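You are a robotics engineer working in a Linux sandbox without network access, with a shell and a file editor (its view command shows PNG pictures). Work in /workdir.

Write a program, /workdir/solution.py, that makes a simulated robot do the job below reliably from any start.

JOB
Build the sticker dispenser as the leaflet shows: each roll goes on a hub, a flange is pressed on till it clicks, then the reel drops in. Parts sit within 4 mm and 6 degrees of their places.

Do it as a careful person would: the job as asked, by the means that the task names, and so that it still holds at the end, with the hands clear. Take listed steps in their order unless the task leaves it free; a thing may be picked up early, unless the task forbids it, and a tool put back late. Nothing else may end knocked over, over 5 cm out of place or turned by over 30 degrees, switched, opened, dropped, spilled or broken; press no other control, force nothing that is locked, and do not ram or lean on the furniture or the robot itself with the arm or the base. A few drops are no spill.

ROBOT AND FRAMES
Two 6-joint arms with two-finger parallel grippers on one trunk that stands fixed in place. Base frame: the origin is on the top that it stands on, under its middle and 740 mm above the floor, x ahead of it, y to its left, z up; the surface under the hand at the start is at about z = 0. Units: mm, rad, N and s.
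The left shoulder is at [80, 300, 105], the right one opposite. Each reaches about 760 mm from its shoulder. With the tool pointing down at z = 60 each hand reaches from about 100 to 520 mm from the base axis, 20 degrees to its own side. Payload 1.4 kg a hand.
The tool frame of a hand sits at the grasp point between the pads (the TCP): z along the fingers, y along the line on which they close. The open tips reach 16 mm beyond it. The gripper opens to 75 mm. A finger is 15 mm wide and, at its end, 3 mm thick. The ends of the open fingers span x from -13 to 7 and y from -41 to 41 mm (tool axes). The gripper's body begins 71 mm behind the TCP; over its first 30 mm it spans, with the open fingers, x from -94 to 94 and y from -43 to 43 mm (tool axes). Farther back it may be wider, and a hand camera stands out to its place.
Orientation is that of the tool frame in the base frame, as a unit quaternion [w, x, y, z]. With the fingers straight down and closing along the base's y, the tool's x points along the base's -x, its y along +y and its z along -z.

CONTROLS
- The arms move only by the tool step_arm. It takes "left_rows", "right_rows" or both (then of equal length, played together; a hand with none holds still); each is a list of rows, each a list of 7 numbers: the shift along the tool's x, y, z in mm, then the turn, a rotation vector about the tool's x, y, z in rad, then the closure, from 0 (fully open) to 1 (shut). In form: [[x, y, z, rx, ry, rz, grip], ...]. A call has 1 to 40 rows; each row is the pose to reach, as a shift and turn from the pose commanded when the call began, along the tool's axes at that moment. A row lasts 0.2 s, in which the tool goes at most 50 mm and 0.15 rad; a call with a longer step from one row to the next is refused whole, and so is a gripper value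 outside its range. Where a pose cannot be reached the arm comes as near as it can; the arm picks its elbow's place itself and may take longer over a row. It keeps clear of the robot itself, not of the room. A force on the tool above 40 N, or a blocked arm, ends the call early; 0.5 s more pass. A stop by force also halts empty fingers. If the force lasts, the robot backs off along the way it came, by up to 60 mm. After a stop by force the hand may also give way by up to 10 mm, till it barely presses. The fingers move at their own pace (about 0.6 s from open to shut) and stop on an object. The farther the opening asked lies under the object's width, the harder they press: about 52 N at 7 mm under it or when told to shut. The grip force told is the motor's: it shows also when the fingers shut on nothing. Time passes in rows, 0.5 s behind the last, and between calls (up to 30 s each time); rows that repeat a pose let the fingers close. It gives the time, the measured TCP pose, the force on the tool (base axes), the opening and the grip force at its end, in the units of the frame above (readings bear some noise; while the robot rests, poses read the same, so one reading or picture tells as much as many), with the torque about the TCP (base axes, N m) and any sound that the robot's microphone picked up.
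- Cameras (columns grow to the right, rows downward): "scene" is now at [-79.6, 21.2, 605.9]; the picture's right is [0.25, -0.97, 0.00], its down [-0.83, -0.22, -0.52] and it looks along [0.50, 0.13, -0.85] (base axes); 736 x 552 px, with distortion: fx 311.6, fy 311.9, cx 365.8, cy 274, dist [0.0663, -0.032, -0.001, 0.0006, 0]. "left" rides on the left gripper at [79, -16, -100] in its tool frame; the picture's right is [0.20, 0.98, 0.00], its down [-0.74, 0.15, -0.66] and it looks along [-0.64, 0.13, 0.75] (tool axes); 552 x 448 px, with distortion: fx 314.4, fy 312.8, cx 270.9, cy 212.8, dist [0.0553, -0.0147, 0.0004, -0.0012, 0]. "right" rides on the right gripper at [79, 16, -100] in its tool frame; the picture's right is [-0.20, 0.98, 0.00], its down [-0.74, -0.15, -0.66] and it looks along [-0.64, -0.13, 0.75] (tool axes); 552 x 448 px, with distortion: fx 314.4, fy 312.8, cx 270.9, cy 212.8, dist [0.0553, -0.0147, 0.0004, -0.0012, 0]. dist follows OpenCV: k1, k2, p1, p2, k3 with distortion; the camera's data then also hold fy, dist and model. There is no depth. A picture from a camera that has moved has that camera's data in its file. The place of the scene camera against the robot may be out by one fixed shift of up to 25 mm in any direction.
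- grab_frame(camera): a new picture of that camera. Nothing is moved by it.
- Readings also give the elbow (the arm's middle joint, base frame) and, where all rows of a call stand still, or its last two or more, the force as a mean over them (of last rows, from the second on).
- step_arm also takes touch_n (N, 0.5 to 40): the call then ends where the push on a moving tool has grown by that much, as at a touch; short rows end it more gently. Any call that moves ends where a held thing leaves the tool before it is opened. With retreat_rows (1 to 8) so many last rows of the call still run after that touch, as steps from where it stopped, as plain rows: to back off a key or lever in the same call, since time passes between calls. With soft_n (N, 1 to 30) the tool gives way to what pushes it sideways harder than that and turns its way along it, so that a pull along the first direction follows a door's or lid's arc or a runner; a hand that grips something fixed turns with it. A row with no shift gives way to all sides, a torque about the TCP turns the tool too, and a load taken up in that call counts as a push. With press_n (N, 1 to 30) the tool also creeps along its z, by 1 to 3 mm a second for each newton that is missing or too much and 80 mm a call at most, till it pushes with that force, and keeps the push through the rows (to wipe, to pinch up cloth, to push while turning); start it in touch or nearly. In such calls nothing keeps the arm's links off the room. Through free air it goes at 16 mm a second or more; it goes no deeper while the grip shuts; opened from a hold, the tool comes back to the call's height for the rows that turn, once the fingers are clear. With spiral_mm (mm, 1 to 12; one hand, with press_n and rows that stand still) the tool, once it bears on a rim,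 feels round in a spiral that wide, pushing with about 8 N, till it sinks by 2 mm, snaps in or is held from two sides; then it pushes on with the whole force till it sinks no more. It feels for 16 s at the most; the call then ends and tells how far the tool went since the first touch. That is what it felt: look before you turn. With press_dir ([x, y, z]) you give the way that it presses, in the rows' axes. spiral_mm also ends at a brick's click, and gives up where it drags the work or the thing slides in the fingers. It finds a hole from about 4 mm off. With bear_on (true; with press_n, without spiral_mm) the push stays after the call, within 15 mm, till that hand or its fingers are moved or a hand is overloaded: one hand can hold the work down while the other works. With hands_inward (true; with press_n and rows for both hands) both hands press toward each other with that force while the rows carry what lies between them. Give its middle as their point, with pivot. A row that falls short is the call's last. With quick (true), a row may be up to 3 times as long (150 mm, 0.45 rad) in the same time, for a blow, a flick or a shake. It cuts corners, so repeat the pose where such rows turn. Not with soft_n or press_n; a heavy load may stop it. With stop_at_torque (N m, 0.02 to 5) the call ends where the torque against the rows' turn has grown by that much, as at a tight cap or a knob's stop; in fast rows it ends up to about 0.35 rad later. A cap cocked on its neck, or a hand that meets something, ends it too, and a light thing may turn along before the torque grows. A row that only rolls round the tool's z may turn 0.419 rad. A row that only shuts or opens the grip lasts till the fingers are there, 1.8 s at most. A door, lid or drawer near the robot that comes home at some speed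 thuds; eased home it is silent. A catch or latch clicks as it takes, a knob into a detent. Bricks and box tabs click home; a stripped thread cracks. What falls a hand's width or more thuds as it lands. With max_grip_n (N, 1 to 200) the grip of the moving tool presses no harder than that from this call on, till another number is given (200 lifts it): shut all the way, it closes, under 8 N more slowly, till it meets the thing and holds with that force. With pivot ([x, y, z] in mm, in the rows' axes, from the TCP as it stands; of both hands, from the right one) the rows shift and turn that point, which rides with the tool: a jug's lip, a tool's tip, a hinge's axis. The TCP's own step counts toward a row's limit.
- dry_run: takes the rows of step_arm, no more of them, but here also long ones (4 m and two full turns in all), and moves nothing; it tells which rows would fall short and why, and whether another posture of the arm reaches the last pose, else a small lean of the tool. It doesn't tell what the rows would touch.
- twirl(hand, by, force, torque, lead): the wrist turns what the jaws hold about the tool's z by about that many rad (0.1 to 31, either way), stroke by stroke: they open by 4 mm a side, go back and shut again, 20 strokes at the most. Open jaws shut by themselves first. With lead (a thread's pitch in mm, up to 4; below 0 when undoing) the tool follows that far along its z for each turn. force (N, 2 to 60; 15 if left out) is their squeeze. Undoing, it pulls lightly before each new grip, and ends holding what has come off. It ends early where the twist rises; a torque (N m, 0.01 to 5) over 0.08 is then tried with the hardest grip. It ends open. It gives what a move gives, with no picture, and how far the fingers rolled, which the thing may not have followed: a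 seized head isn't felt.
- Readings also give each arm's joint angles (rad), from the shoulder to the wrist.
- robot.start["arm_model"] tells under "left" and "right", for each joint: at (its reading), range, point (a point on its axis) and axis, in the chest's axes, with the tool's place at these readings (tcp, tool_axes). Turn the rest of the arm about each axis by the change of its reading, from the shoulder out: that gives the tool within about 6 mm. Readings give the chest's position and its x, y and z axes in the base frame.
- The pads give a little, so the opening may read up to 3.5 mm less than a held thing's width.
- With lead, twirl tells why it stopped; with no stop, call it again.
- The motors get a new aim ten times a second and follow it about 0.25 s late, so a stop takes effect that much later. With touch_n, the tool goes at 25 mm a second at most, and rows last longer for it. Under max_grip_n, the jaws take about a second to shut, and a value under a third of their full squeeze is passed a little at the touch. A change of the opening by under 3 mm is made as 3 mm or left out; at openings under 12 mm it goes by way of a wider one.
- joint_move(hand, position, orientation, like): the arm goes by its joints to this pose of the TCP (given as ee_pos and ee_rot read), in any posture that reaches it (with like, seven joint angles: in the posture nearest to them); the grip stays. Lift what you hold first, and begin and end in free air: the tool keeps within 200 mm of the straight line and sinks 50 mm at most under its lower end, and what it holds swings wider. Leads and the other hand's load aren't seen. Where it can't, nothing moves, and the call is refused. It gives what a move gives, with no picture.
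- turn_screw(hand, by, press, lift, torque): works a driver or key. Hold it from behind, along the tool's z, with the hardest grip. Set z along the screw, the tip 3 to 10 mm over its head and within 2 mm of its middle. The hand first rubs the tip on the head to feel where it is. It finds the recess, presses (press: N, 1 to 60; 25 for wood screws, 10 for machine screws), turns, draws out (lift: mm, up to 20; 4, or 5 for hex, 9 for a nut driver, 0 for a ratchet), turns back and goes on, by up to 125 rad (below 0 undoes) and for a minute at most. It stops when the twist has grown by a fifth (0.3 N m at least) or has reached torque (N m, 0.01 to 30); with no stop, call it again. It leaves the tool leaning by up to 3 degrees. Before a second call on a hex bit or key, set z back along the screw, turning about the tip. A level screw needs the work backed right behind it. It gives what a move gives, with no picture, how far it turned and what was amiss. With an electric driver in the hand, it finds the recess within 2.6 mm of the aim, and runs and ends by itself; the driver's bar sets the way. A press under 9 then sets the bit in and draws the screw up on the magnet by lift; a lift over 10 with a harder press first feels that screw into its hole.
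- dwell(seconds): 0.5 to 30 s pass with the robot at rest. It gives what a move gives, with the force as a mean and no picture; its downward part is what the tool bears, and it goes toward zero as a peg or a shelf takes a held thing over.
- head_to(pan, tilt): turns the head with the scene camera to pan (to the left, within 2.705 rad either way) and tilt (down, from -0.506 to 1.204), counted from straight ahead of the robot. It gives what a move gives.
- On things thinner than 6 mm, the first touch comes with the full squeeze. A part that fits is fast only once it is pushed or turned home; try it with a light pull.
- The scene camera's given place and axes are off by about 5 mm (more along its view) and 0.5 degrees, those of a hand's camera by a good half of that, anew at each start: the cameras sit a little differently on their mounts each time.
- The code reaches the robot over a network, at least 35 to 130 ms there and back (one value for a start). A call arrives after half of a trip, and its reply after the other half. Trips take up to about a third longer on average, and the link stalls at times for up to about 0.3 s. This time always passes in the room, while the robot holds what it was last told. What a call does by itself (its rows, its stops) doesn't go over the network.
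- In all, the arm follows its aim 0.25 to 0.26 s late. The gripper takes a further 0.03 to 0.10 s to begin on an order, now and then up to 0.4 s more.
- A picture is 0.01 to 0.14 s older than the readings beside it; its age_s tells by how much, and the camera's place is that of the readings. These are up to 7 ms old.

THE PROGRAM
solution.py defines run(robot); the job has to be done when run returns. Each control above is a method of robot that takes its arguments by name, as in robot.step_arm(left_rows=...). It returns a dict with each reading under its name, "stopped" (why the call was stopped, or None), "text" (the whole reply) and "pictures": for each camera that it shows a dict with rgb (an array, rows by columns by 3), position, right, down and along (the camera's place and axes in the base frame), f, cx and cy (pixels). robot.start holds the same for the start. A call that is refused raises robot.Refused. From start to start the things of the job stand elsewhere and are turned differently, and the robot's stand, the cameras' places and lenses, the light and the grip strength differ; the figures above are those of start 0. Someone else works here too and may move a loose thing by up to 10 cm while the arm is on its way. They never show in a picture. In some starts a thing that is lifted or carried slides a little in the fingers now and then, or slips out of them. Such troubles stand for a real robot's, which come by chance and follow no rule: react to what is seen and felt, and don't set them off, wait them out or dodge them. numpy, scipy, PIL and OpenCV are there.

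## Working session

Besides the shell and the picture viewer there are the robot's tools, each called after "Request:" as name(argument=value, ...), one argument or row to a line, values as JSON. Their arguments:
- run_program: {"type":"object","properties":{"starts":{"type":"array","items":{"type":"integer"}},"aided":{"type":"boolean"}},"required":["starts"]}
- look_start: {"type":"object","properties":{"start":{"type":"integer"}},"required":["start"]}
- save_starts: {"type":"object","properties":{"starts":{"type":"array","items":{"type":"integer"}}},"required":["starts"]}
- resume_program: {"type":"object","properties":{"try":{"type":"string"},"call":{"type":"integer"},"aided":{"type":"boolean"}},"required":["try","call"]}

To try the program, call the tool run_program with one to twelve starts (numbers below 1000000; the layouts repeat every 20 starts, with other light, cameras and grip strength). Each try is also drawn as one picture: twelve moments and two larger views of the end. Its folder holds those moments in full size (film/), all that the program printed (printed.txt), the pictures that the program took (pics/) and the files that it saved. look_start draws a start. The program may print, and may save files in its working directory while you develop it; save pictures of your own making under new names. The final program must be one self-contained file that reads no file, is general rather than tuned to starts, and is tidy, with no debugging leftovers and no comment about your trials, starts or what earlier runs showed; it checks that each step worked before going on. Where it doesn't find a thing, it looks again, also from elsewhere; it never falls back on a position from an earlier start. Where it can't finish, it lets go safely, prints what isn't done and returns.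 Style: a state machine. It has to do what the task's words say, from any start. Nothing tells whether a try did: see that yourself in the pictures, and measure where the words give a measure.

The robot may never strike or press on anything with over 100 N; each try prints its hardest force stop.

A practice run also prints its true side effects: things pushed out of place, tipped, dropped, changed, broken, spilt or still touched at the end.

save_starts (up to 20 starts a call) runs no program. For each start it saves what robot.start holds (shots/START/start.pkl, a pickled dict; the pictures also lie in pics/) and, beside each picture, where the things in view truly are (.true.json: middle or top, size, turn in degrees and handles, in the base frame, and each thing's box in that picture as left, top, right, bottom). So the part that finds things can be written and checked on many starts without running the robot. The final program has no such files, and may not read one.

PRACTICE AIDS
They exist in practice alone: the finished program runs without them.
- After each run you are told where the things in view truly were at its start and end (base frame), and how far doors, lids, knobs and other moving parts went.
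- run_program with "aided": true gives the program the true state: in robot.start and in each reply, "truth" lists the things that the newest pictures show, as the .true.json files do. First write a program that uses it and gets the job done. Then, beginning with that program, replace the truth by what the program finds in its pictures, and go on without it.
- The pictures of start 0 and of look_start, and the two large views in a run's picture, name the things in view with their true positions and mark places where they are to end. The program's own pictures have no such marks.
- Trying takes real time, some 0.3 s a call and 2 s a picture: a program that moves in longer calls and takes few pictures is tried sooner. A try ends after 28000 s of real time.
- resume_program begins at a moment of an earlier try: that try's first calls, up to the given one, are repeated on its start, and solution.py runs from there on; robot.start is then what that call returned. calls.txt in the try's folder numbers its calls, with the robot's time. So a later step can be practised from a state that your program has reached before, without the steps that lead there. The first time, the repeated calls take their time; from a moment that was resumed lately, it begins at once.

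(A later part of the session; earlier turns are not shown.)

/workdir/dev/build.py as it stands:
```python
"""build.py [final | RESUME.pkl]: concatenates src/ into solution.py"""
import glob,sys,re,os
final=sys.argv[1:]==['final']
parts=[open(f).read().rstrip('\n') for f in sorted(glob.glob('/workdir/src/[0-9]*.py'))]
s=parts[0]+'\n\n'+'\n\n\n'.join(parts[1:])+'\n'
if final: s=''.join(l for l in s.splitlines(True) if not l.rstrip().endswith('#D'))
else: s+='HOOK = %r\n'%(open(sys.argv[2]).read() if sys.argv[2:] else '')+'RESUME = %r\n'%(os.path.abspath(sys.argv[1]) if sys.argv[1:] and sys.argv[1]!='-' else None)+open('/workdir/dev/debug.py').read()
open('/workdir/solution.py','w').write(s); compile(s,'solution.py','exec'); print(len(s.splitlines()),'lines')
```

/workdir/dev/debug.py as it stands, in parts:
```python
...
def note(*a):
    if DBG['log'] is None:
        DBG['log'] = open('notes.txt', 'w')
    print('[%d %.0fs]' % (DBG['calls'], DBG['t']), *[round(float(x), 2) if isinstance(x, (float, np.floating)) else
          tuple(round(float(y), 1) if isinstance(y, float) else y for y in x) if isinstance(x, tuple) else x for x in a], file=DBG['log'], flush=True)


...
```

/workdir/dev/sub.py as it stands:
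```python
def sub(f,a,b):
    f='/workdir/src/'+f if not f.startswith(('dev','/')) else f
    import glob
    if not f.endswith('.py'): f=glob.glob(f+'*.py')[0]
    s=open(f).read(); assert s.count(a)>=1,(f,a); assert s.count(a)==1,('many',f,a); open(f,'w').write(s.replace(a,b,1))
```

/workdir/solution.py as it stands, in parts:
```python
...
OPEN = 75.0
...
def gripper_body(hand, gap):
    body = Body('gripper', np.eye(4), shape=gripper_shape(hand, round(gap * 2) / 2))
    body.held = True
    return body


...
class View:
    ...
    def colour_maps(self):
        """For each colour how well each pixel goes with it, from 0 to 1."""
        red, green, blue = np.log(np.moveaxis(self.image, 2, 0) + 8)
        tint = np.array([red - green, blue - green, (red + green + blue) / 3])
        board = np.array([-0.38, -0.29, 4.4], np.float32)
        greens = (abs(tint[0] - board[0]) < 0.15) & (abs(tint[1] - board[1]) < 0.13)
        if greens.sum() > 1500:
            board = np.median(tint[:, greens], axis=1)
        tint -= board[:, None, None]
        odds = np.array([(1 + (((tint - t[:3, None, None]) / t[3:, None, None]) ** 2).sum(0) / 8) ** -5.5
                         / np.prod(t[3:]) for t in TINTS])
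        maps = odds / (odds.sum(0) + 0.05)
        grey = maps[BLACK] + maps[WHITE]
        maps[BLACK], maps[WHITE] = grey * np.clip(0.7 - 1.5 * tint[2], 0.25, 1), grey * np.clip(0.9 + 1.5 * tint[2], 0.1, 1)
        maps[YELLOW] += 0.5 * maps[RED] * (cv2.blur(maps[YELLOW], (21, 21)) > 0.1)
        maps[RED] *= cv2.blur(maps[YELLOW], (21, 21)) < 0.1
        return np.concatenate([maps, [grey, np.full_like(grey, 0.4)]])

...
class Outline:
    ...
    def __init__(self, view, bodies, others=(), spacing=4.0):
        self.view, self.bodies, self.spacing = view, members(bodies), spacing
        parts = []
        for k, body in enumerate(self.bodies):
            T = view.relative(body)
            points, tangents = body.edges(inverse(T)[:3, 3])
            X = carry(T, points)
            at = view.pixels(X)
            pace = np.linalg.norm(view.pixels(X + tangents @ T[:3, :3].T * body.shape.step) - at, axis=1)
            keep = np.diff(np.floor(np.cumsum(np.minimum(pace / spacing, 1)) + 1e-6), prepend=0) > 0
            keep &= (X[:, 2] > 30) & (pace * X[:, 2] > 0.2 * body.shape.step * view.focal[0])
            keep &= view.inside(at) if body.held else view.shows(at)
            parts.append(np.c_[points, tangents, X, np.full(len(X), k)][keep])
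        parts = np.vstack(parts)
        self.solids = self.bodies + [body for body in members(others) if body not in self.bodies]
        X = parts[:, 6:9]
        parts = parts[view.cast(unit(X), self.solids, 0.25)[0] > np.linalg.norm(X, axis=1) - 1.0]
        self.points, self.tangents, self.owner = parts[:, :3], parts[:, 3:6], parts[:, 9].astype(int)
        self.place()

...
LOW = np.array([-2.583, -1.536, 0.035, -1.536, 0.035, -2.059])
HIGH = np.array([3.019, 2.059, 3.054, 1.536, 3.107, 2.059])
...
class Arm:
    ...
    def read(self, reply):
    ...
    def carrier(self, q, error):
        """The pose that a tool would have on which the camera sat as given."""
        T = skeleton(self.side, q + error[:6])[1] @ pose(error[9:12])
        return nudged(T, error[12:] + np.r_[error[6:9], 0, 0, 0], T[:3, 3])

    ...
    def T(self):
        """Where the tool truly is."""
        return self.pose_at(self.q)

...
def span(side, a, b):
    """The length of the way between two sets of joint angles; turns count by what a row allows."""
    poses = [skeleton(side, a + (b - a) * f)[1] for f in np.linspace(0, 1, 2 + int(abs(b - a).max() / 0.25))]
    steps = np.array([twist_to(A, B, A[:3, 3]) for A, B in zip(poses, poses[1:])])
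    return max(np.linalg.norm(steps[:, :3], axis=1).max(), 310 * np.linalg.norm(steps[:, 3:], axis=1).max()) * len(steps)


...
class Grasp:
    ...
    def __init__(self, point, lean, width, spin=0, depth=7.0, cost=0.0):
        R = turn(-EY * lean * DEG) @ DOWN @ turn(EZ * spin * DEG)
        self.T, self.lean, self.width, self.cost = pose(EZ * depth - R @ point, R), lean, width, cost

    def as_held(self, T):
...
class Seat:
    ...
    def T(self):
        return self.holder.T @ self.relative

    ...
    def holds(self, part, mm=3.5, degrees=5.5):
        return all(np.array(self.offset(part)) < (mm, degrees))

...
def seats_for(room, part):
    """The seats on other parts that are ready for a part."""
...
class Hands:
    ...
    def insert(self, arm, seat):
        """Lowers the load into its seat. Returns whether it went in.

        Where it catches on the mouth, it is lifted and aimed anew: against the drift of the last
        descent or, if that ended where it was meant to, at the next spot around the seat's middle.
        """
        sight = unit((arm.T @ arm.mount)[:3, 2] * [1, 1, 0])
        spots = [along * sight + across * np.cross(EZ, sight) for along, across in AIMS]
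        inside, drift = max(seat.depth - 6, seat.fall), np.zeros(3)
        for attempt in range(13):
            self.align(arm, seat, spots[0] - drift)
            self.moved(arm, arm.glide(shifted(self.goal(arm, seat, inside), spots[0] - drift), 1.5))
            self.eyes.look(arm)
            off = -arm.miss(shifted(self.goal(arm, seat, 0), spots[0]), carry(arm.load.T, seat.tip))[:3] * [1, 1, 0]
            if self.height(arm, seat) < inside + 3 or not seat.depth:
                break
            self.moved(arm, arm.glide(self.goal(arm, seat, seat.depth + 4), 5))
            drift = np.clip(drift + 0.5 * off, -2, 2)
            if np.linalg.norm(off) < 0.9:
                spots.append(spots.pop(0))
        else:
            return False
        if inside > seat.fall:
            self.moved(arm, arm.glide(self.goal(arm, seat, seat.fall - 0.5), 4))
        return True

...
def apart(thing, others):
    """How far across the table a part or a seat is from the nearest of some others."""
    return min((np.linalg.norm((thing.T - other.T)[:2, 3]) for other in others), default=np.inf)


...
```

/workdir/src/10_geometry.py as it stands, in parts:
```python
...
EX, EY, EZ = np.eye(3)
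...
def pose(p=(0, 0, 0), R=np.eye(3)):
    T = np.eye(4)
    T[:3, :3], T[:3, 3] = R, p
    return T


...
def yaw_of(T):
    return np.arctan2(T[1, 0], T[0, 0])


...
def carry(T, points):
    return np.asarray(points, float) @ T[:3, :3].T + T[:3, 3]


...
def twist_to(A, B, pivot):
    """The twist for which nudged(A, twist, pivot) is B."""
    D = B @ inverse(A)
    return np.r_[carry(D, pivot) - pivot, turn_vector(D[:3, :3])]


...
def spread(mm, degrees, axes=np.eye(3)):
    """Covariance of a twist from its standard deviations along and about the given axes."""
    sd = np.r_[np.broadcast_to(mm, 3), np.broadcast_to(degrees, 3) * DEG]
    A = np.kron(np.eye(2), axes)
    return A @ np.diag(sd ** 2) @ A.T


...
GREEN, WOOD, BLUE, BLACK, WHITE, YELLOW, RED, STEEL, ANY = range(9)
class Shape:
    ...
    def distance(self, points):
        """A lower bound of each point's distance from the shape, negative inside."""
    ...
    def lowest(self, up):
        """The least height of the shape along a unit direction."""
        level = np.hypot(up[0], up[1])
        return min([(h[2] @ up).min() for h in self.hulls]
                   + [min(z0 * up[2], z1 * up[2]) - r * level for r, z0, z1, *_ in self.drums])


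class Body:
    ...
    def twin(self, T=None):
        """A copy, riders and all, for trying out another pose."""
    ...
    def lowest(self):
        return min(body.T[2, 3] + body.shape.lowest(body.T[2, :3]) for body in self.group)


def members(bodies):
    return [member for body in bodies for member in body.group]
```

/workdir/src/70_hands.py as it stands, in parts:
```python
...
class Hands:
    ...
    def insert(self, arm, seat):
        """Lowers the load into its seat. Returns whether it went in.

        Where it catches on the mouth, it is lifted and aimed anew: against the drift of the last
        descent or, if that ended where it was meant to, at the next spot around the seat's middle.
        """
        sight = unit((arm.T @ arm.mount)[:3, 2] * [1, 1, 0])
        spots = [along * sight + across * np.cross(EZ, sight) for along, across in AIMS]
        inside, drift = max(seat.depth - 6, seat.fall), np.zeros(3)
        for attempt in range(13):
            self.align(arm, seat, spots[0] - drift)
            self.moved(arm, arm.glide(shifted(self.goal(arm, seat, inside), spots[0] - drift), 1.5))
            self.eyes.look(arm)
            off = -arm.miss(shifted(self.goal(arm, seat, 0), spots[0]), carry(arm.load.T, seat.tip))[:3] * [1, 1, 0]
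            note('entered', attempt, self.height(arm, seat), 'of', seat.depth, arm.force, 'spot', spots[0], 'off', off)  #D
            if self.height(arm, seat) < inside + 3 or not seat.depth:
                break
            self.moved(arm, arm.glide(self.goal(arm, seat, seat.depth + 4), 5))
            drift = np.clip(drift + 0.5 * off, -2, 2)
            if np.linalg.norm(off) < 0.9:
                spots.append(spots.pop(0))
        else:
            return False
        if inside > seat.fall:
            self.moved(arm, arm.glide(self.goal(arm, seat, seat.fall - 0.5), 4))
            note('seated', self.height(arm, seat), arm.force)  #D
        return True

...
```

```bash
cd /workdir && sed -n 28,35p src/10_geometry.py; sed -n 241p src/10_geometry.py; sed -n 142,145p src/40_room.py; sed -n 34,58p src/45_arm.py; sed -n 138,142p src/45_arm.py; sed -n 262,266p src/50_planner.py; sed -n 88,92p src/75_plans.py; sed -n 109,113p src/75_plans.py; sed -n 239,243p src/80_job.py; cat dev/debug.py | head -60
```

```text
def yaw_of(T):
    return np.arctan2(T[1, 0], T[0, 0])


def inverse(T):
    return pose(-T[:3, :3].T @ T[:3, 3], T[:3, :3].T)
        return spread((mm, mm, 0.05 * mm), (0.05 * degrees, 0.05 * degrees, degrees)) if self.level else spread(mm, degrees)
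        threaded = [seat.holder for seat in seats_for(self, body) if seat.holder.kind == 'hub' and seat.holds(twin, 25, 8)]
        inner = carry(twin.T, (twin.shape.points + twin.shape.middle) / 2)
        deep = np.mean(distance([other for other in others if other not in threaded], inner) < -2)
        return deep < 0.15 and -9 < twin.lowest() < 9 + 85 * (distance(others, carry(twin.T, twin.shape.points)).min() < 8)
        q = np.array(reply[self.name + '_joint angles'])[[0, 1, 3, 4, 5, 6]]
        if self.q is not None and abs(q - self.q).max() > 0.002:
            keep = np.r_[np.ones(12), np.full(6, 0.9 * np.exp(-abs(q - self.q).max() / 0.2))]
            self.error *= keep
            self.cov = self.cov * np.outer(keep, keep) + np.diag((1 - keep ** 2) * np.r_[np.zeros(12), self.FLEETING])
        self.q, self.gap, self.reply = q, reply[self.name + '_finger_gap'], reply
        self.force = np.array(reply[self.name + '_force'])
        self.heard.update(sound for sound in ('snap', 'click', 'pop') if sound in reply.get('text', ''))

    @property
    def clicked(self):
        return bool(self.heard & {'snap', 'click'})

    def carrier(self, q, error):
        """The pose that a tool would have on which the camera sat as given."""
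        T = skeleton(self.side, q + error[:6])[1] @ pose(error[9:12])
        return nudged(T, error[12:] + np.r_[error[6:9], 0, 0, 0], T[:3, 3])

    def sensitivity(self, q, mount):
        """The twist of a thing on the tool for each error."""
        T = self.carrier(q, self.error) @ mount
        return np.array([twist_to(T, self.carrier(q, self.error + 1e-4 * e) @ mount, T[:3, 3]) for e in np.eye(18)]).T * 1e4

    def pose_at(self, q):
        return self.carrier(q, self.error) @ self.given @ inverse(self.mount)

    def rows(self, start, end, pace):
        return list(np.clip(np.linspace(start, end, 2 + int(span(self.side, start, end) / pace))[1:], LOW + 0.003, HIGH - 0.003))

    def line(self, goal, start=None):
    for k in np.argsort(costs)[:50]:
        if costs[k] < best[1]:
            hand = [body.twin(poses[k] @ body.T) for body in [gripper_body(arm.name, arm.gap if arm.load else OPEN), arm.load] if body]
            screens = [body for body in obstacles if body not in members(own)] + members(hand)
            cost = costs[k] + 5 * hidden_share((poses[k] @ arm.mount)[:3, 3], marks, screens)

    def unburdening(self, plan):
        """A plan that first takes away a hub that leans on the part of another plan, towards a block if it can; or None."""
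        hubs, things = self.room.parts('hub'), [plan.part, plan.seat]
        blocks = [block for block in block_seats(self.room.board) if not any(map(block.holds, hubs))]
        """A plan that takes away a loose part that is in the way, or None."""
        things, holders = parts + seats, [seat.holder for seat in seats]
        loose = [body for body in self.room.placed if body.kind != 'base' and body not in holders and apart(body, things) < 190]
        for body in sorted(loose, key=lambda body: apart(body, things)):
            self.room.placed.remove(body)
                if part in self.room.placed and not part.inspected:
                    self.hands.inspect(part, arms)
            note('left', part.kind, part.inspected, part.snug, *[np.array(s.offset(part)) for s in seats_for(self.room, part)], truth(self.room, part))  #D
        return 'decide'


# ================================================================ development only
import pickle, time, sys, types, os, traceback
np.set_printoptions(precision=1, suppress=True, linewidth=200)
DBG = {'log': None, 'calls': 0, 'pics': 0, 't': 0.0, 'truth': {}, 'looks': 0, 'robot': None, 't0': time.time(), 'real': 0.0}


DEFAULTS = {'heard': set()}


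def note(*a):
    if DBG['log'] is None:
        DBG['log'] = open('notes.txt', 'w')
    print('[%d %.0fs]' % (DBG['calls'], DBG['t']), *[round(float(x), 2) if isinstance(x, (float, np.floating)) else
          tuple(round(float(y), 1) if isinstance(y, float) else y for y in x) if isinstance(x, tuple) else x for x in a], file=DBG['log'], flush=True)


class Spy:
    def __init__(self, robot):
        self.robot, self.start, self.Refused = robot, robot.start, robot.Refused
        self.replies = open('replies.pkl', 'wb')

    def __getattr__(self, name):
        def call(**kw):
            t = time.time()
            DBG['calls'] += 1
            try:
                r = getattr(self.robot, name)(**kw)
            except self.Refused as e:
                note('REFUSED', name, e)
                raise
            DBG['real'] += time.time() - t
            DBG['t'] = r.get('t', DBG['t'])
            if r.get('truth'):
                DBG['truth'] = r['truth']
            if DBG['calls'] > 700 + DBG.get('c0', 0):
                raise SystemError('too many calls')
            DBG['pics'] += name == 'grab_frame'
            pickle.dump((name, kw, {k: v for k, v in r.items() if k != 'pictures'}), self.replies)
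            odd = [l for l in r.get('text', '').splitlines() if not l.startswith(('t:', 'left_', 'right_', 'chest', 'head pan', 'left joints', 'right joints', 'stops so far'))]
            if name != 'grab_frame' and (r.get('stopped') or odd):
                note('REPLY', name, r.get('stopped'), ' / '.join(odd)[:200])
            return r
        return call


class Saver(pickle.Pickler):
    def persistent_id(self, o):
        if isinstance(o, Spy):
            return ('robot',)
        if isinstance(o, type) and globals().get(o.__name__) is o and o.__name__ not in ('Rotation', 'ConvexHull'):
            return ('class', o.__name__)
        if isinstance(o, Shape):
            for k, s in SHAPES.items():
                if s is o:
                    return ('shape', k)
        return None


class Loader(pickle.Unpickler):
```

```bash
cd /workdir && cp -r src src_before_tidy && python3 - <<'EOF'
exec(open('/workdir/dev/sub.py').read())
sub('10','''def yaw_of(T):
    return np.arctan2(T[1, 0], T[0, 0])


''','')
sub('10','''        return spread((mm, mm, 0.05 * mm), (0.05 * degrees, 0.05 * degrees, degrees)) if self.level else spread(mm, degrees)
''','''        if self.level:
            return spread((mm, mm, 0.05 * mm), (0.05 * degrees, 0.05 * degrees, degrees))
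        return spread(mm, degrees)
''')
sub('30',"self.view, self.bodies, self.spacing = view, members(bodies), spacing","self.view, self.bodies = view, members(bodies)")
sub('30','''        maps[BLACK], maps[WHITE] = grey * np.clip(0.7 - 1.5 * tint[2], 0.25, 1), grey * np.clip(0.9 + 1.5 * tint[2], 0.1, 1)
''','''        maps[BLACK] = grey * np.clip(0.7 - 1.5 * tint[2], 0.25, 1)
        maps[WHITE] = grey * np.clip(0.9 + 1.5 * tint[2], 0.1, 1)
''')
sub('40','''        threaded = [seat.holder for seat in seats_for(self, body) if seat.holder.kind == 'hub' and seat.holds(twin, 25, 8)]
''','''        threaded = [seat.holder for seat in seats_for(self, body)
                    if seat.holder.kind == 'hub' and seat.holds(twin, 25, 8)]
''')
sub('40','''        return deep < 0.15 and -9 < twin.lowest() < 9 + 85 * (distance(others, carry(twin.T, twin.shape.points)).min() < 8)
''','''        propped = distance(others, carry(twin.T, twin.shape.points)).min() < 8
        return deep < 0.15 and -9 < twin.lowest() < 9 + 85 * propped
''')
sub('45','''        self.force = np.array(reply[self.name + '_force'])
''','''        self.force = np.array(reply[self.name + '_force'])  #D
''')
sub('45','''        return np.array([twist_to(T, self.carrier(q, self.error + 1e-4 * e) @ mount, T[:3, 3]) for e in np.eye(18)]).T * 1e4
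''','''        twists = [twist_to(T, self.carrier(q, self.error + 1e-4 * e) @ mount, T[:3, 3]) for e in np.eye(18)]
        return np.array(twists).T * 1e4
''')
sub('45','''        return list(np.clip(np.linspace(start, end, 2 + int(span(self.side, start, end) / pace))[1:], LOW + 0.003, HIGH - 0.003))
''','''        count = 2 + int(span(self.side, start, end) / pace)
        return list(np.clip(np.linspace(start, end, count)[1:], LOW + 0.003, HIGH - 0.003))
''')
sub('50','''        self.T, self.lean, self.width, self.cost = pose(EZ * depth - R @ point, R), lean, width, cost
''','''        self.T, self.width, self.cost = pose(EZ * depth - R @ point, R), width, cost
        self.lean = lean  #D
''')
sub('50','''            hand = [body.twin(poses[k] @ body.T) for body in [gripper_body(arm.name, arm.gap if arm.load else OPEN), arm.load] if body]
''','''            gripper = gripper_body(arm.name, arm.gap if arm.load else OPEN)
            hand = [body.twin(poses[k] @ body.T) for body in (gripper, arm.load) if body]
''')
sub('70',"for attempt in range(13):","for _ in range(13):")
sub('70',"note('entered', attempt,","note('entered', _,")
sub('75','''"""A plan that first takes away a hub that leans on the part of another plan, towards a block if it can; or None."""''','''"""A plan that first takes away a hub that leans on another plan's part, to a block if it can; or None."""''')
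sub('75','''        loose = [body for body in self.room.placed if body.kind != 'base' and body not in holders and apart(body, things) < 190]
''','''        loose = [body for body in self.room.placed
                 if body.kind != 'base' and body not in holders and apart(body, things) < 190]
''')
EOF
sed -n 132,150p src/40_room.py; grep -n "def distance" -A8 src/10_geometry.py; python3 dev/build.py final; awk 'length>120 {print FNR": "length}' solution.py
```

```text
        others = [other for other in self.bodies if other is not body] + view.load
        matches = []
        for seed in self.seeds(view, body, others, near, reach):
            matches.append(self.recognise(view, body, others, seed))
        matches = [match for match in matches if match.distinct and self.is_free(match.body, body)]
        return max(matches, key=lambda match: match.score, default=None)

    def is_free(self, twin, body):
        """Whether a part could be there: not inside another, under the floor or floating over it."""
        others = [other for other in members(self.bodies) if other not in body.group]
        threaded = [seat.holder for seat in seats_for(self, body)
                    if seat.holder.kind == 'hub' and seat.holds(twin, 25, 8)]
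        inner = carry(twin.T, (twin.shape.points + twin.shape.middle) / 2)
        deep = np.mean(distance([other for other in others if other not in threaded], inner) < -2)
        propped = distance(others, carry(twin.T, twin.shape.points)).min() < 8
        return deep < 0.15 and -9 < twin.lowest() < 9 + 85 * propped

    def unexplained(self, view, pixels, others):
        """For each colour the evidence at these pixels that known things do not account for."""
181:    def distance(self, points):
182-        """A lower bound of each point's distance from the shape, negative inside."""
183-        d = np.full(len(points), np.inf)
184-        if self.hulls:
185-            d = (np.tensordot(points, self.planes[..., :3], (1, 2)) + self.planes[..., 3]).max(2).min(1)
186-        out = np.hypot(points[:, 0], points[:, 1])
187-        for r, z0, z1, *_ in self.drums:
188-            a, b = out - r, np.maximum(z0 - points[:, 2], points[:, 2] - z1)
189-            d = np.minimum(d, np.where((a > 0) & (b > 0), np.hypot(a, b), np.maximum(a, b)))
2540 lines
581: 121
806: 121
913: 121
1240: 121
1336: 121
2247: 122
2261: 121
2485: 122
```

Request:
run_program(
  starts=[201],
)

```text
start 201: the program ran to its end; ended at 545 s after 339 calls; force stops 0; side effects: none; picture: runs/044_start201/film.png
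truly, at the start (base frame, mm): dispenser base middle [374.0, 102.0, 52.0], turned 91.0 degrees; side cheek middle [440.0, 330.0, 49.0], turned -180.0 degrees; reel hub middle [389.0, 289.0, 46.0], turned 174.0 degrees; yellow sticker roll middle [406.0, -226.0, 27.0], turned 24.0 degrees; side cheek middle [440.0, -70.0, 49.0], turned 180.0 degrees; reel hub middle [377.0, -88.0, 53.0], turned -8.0 degrees; red sticker roll middle [414.0, 424.0, 30.0], turned -99.0 degrees; peel bar middle [254.0, 130.0, 23.0], turned -90.0 degrees; reel flange middle [269.0, 525.0, 6.0], turned 16.0 degrees; reel flange middle [88.0, -125.0, 6.0], turned 152.0 degrees; yellow t-shirt middle [329.0, -428.0, 32.0], its own corners (two of the hem, then the upper outer ends) [[325.0, -349.0, 1.0], [333.0, -421.0, 1.0], [231.0, -477.0, 1.0], [406.0, -373.0, 1.0]], the middle of its top edge [307.0, -512.0, 5.0], 20% lying open; green work board middle [355.0, 130.0, 12.0], turned -90.0 degrees; sticker dispenser leaflet middle [613.0, 163.0, 133.0], turned -89.0 degrees; duster middle [282.0, 695.0, 20.0], its own corners [[341.0, 718.0, 1.0], [401.0, 663.0, 24.0], [206.0, 648.0, 1.0], [282.0, 795.0, 1.0]], 23% lying open
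truly, at the end (base frame, mm): dispenser base middle [374.0, 102.0, 52.0], turned 91.0 degrees; side cheek middle [374.0, 189.0, 55.0], turned 91.0 degrees; reel hub middle [356.0, 148.0, 74.0], turned 0.0 degrees; yellow sticker roll middle [357.0, 55.0, 73.0], turned 0.0 degrees; side cheek middle [375.0, 15.0, 55.0], turned 91.0 degrees; reel hub middle [357.0, 55.0, 74.0], turned -180.0 degrees; red sticker roll middle [356.0, 148.0, 73.0], turned 0.0 degrees; peel bar middle [404.0, 101.0, 49.0], turned -90.0 degrees; reel flange middle [356.0, 176.0, 74.0], turned 180.0 degrees; reel flange middle [357.0, 27.0, 74.0], turned 0.0 degrees; yellow t-shirt middle [329.0, -428.0, 32.0], its own corners (two of the hem, then the upper outer ends) [[325.0, -349.0, 1.0], [333.0, -421.0, 1.0], [231.0, -477.0, 1.0], [406.0, -373.0, 1.0]], the middle of its top edge [307.0, -512.0, 5.0], 20% lying open
The dispenser is built.
```

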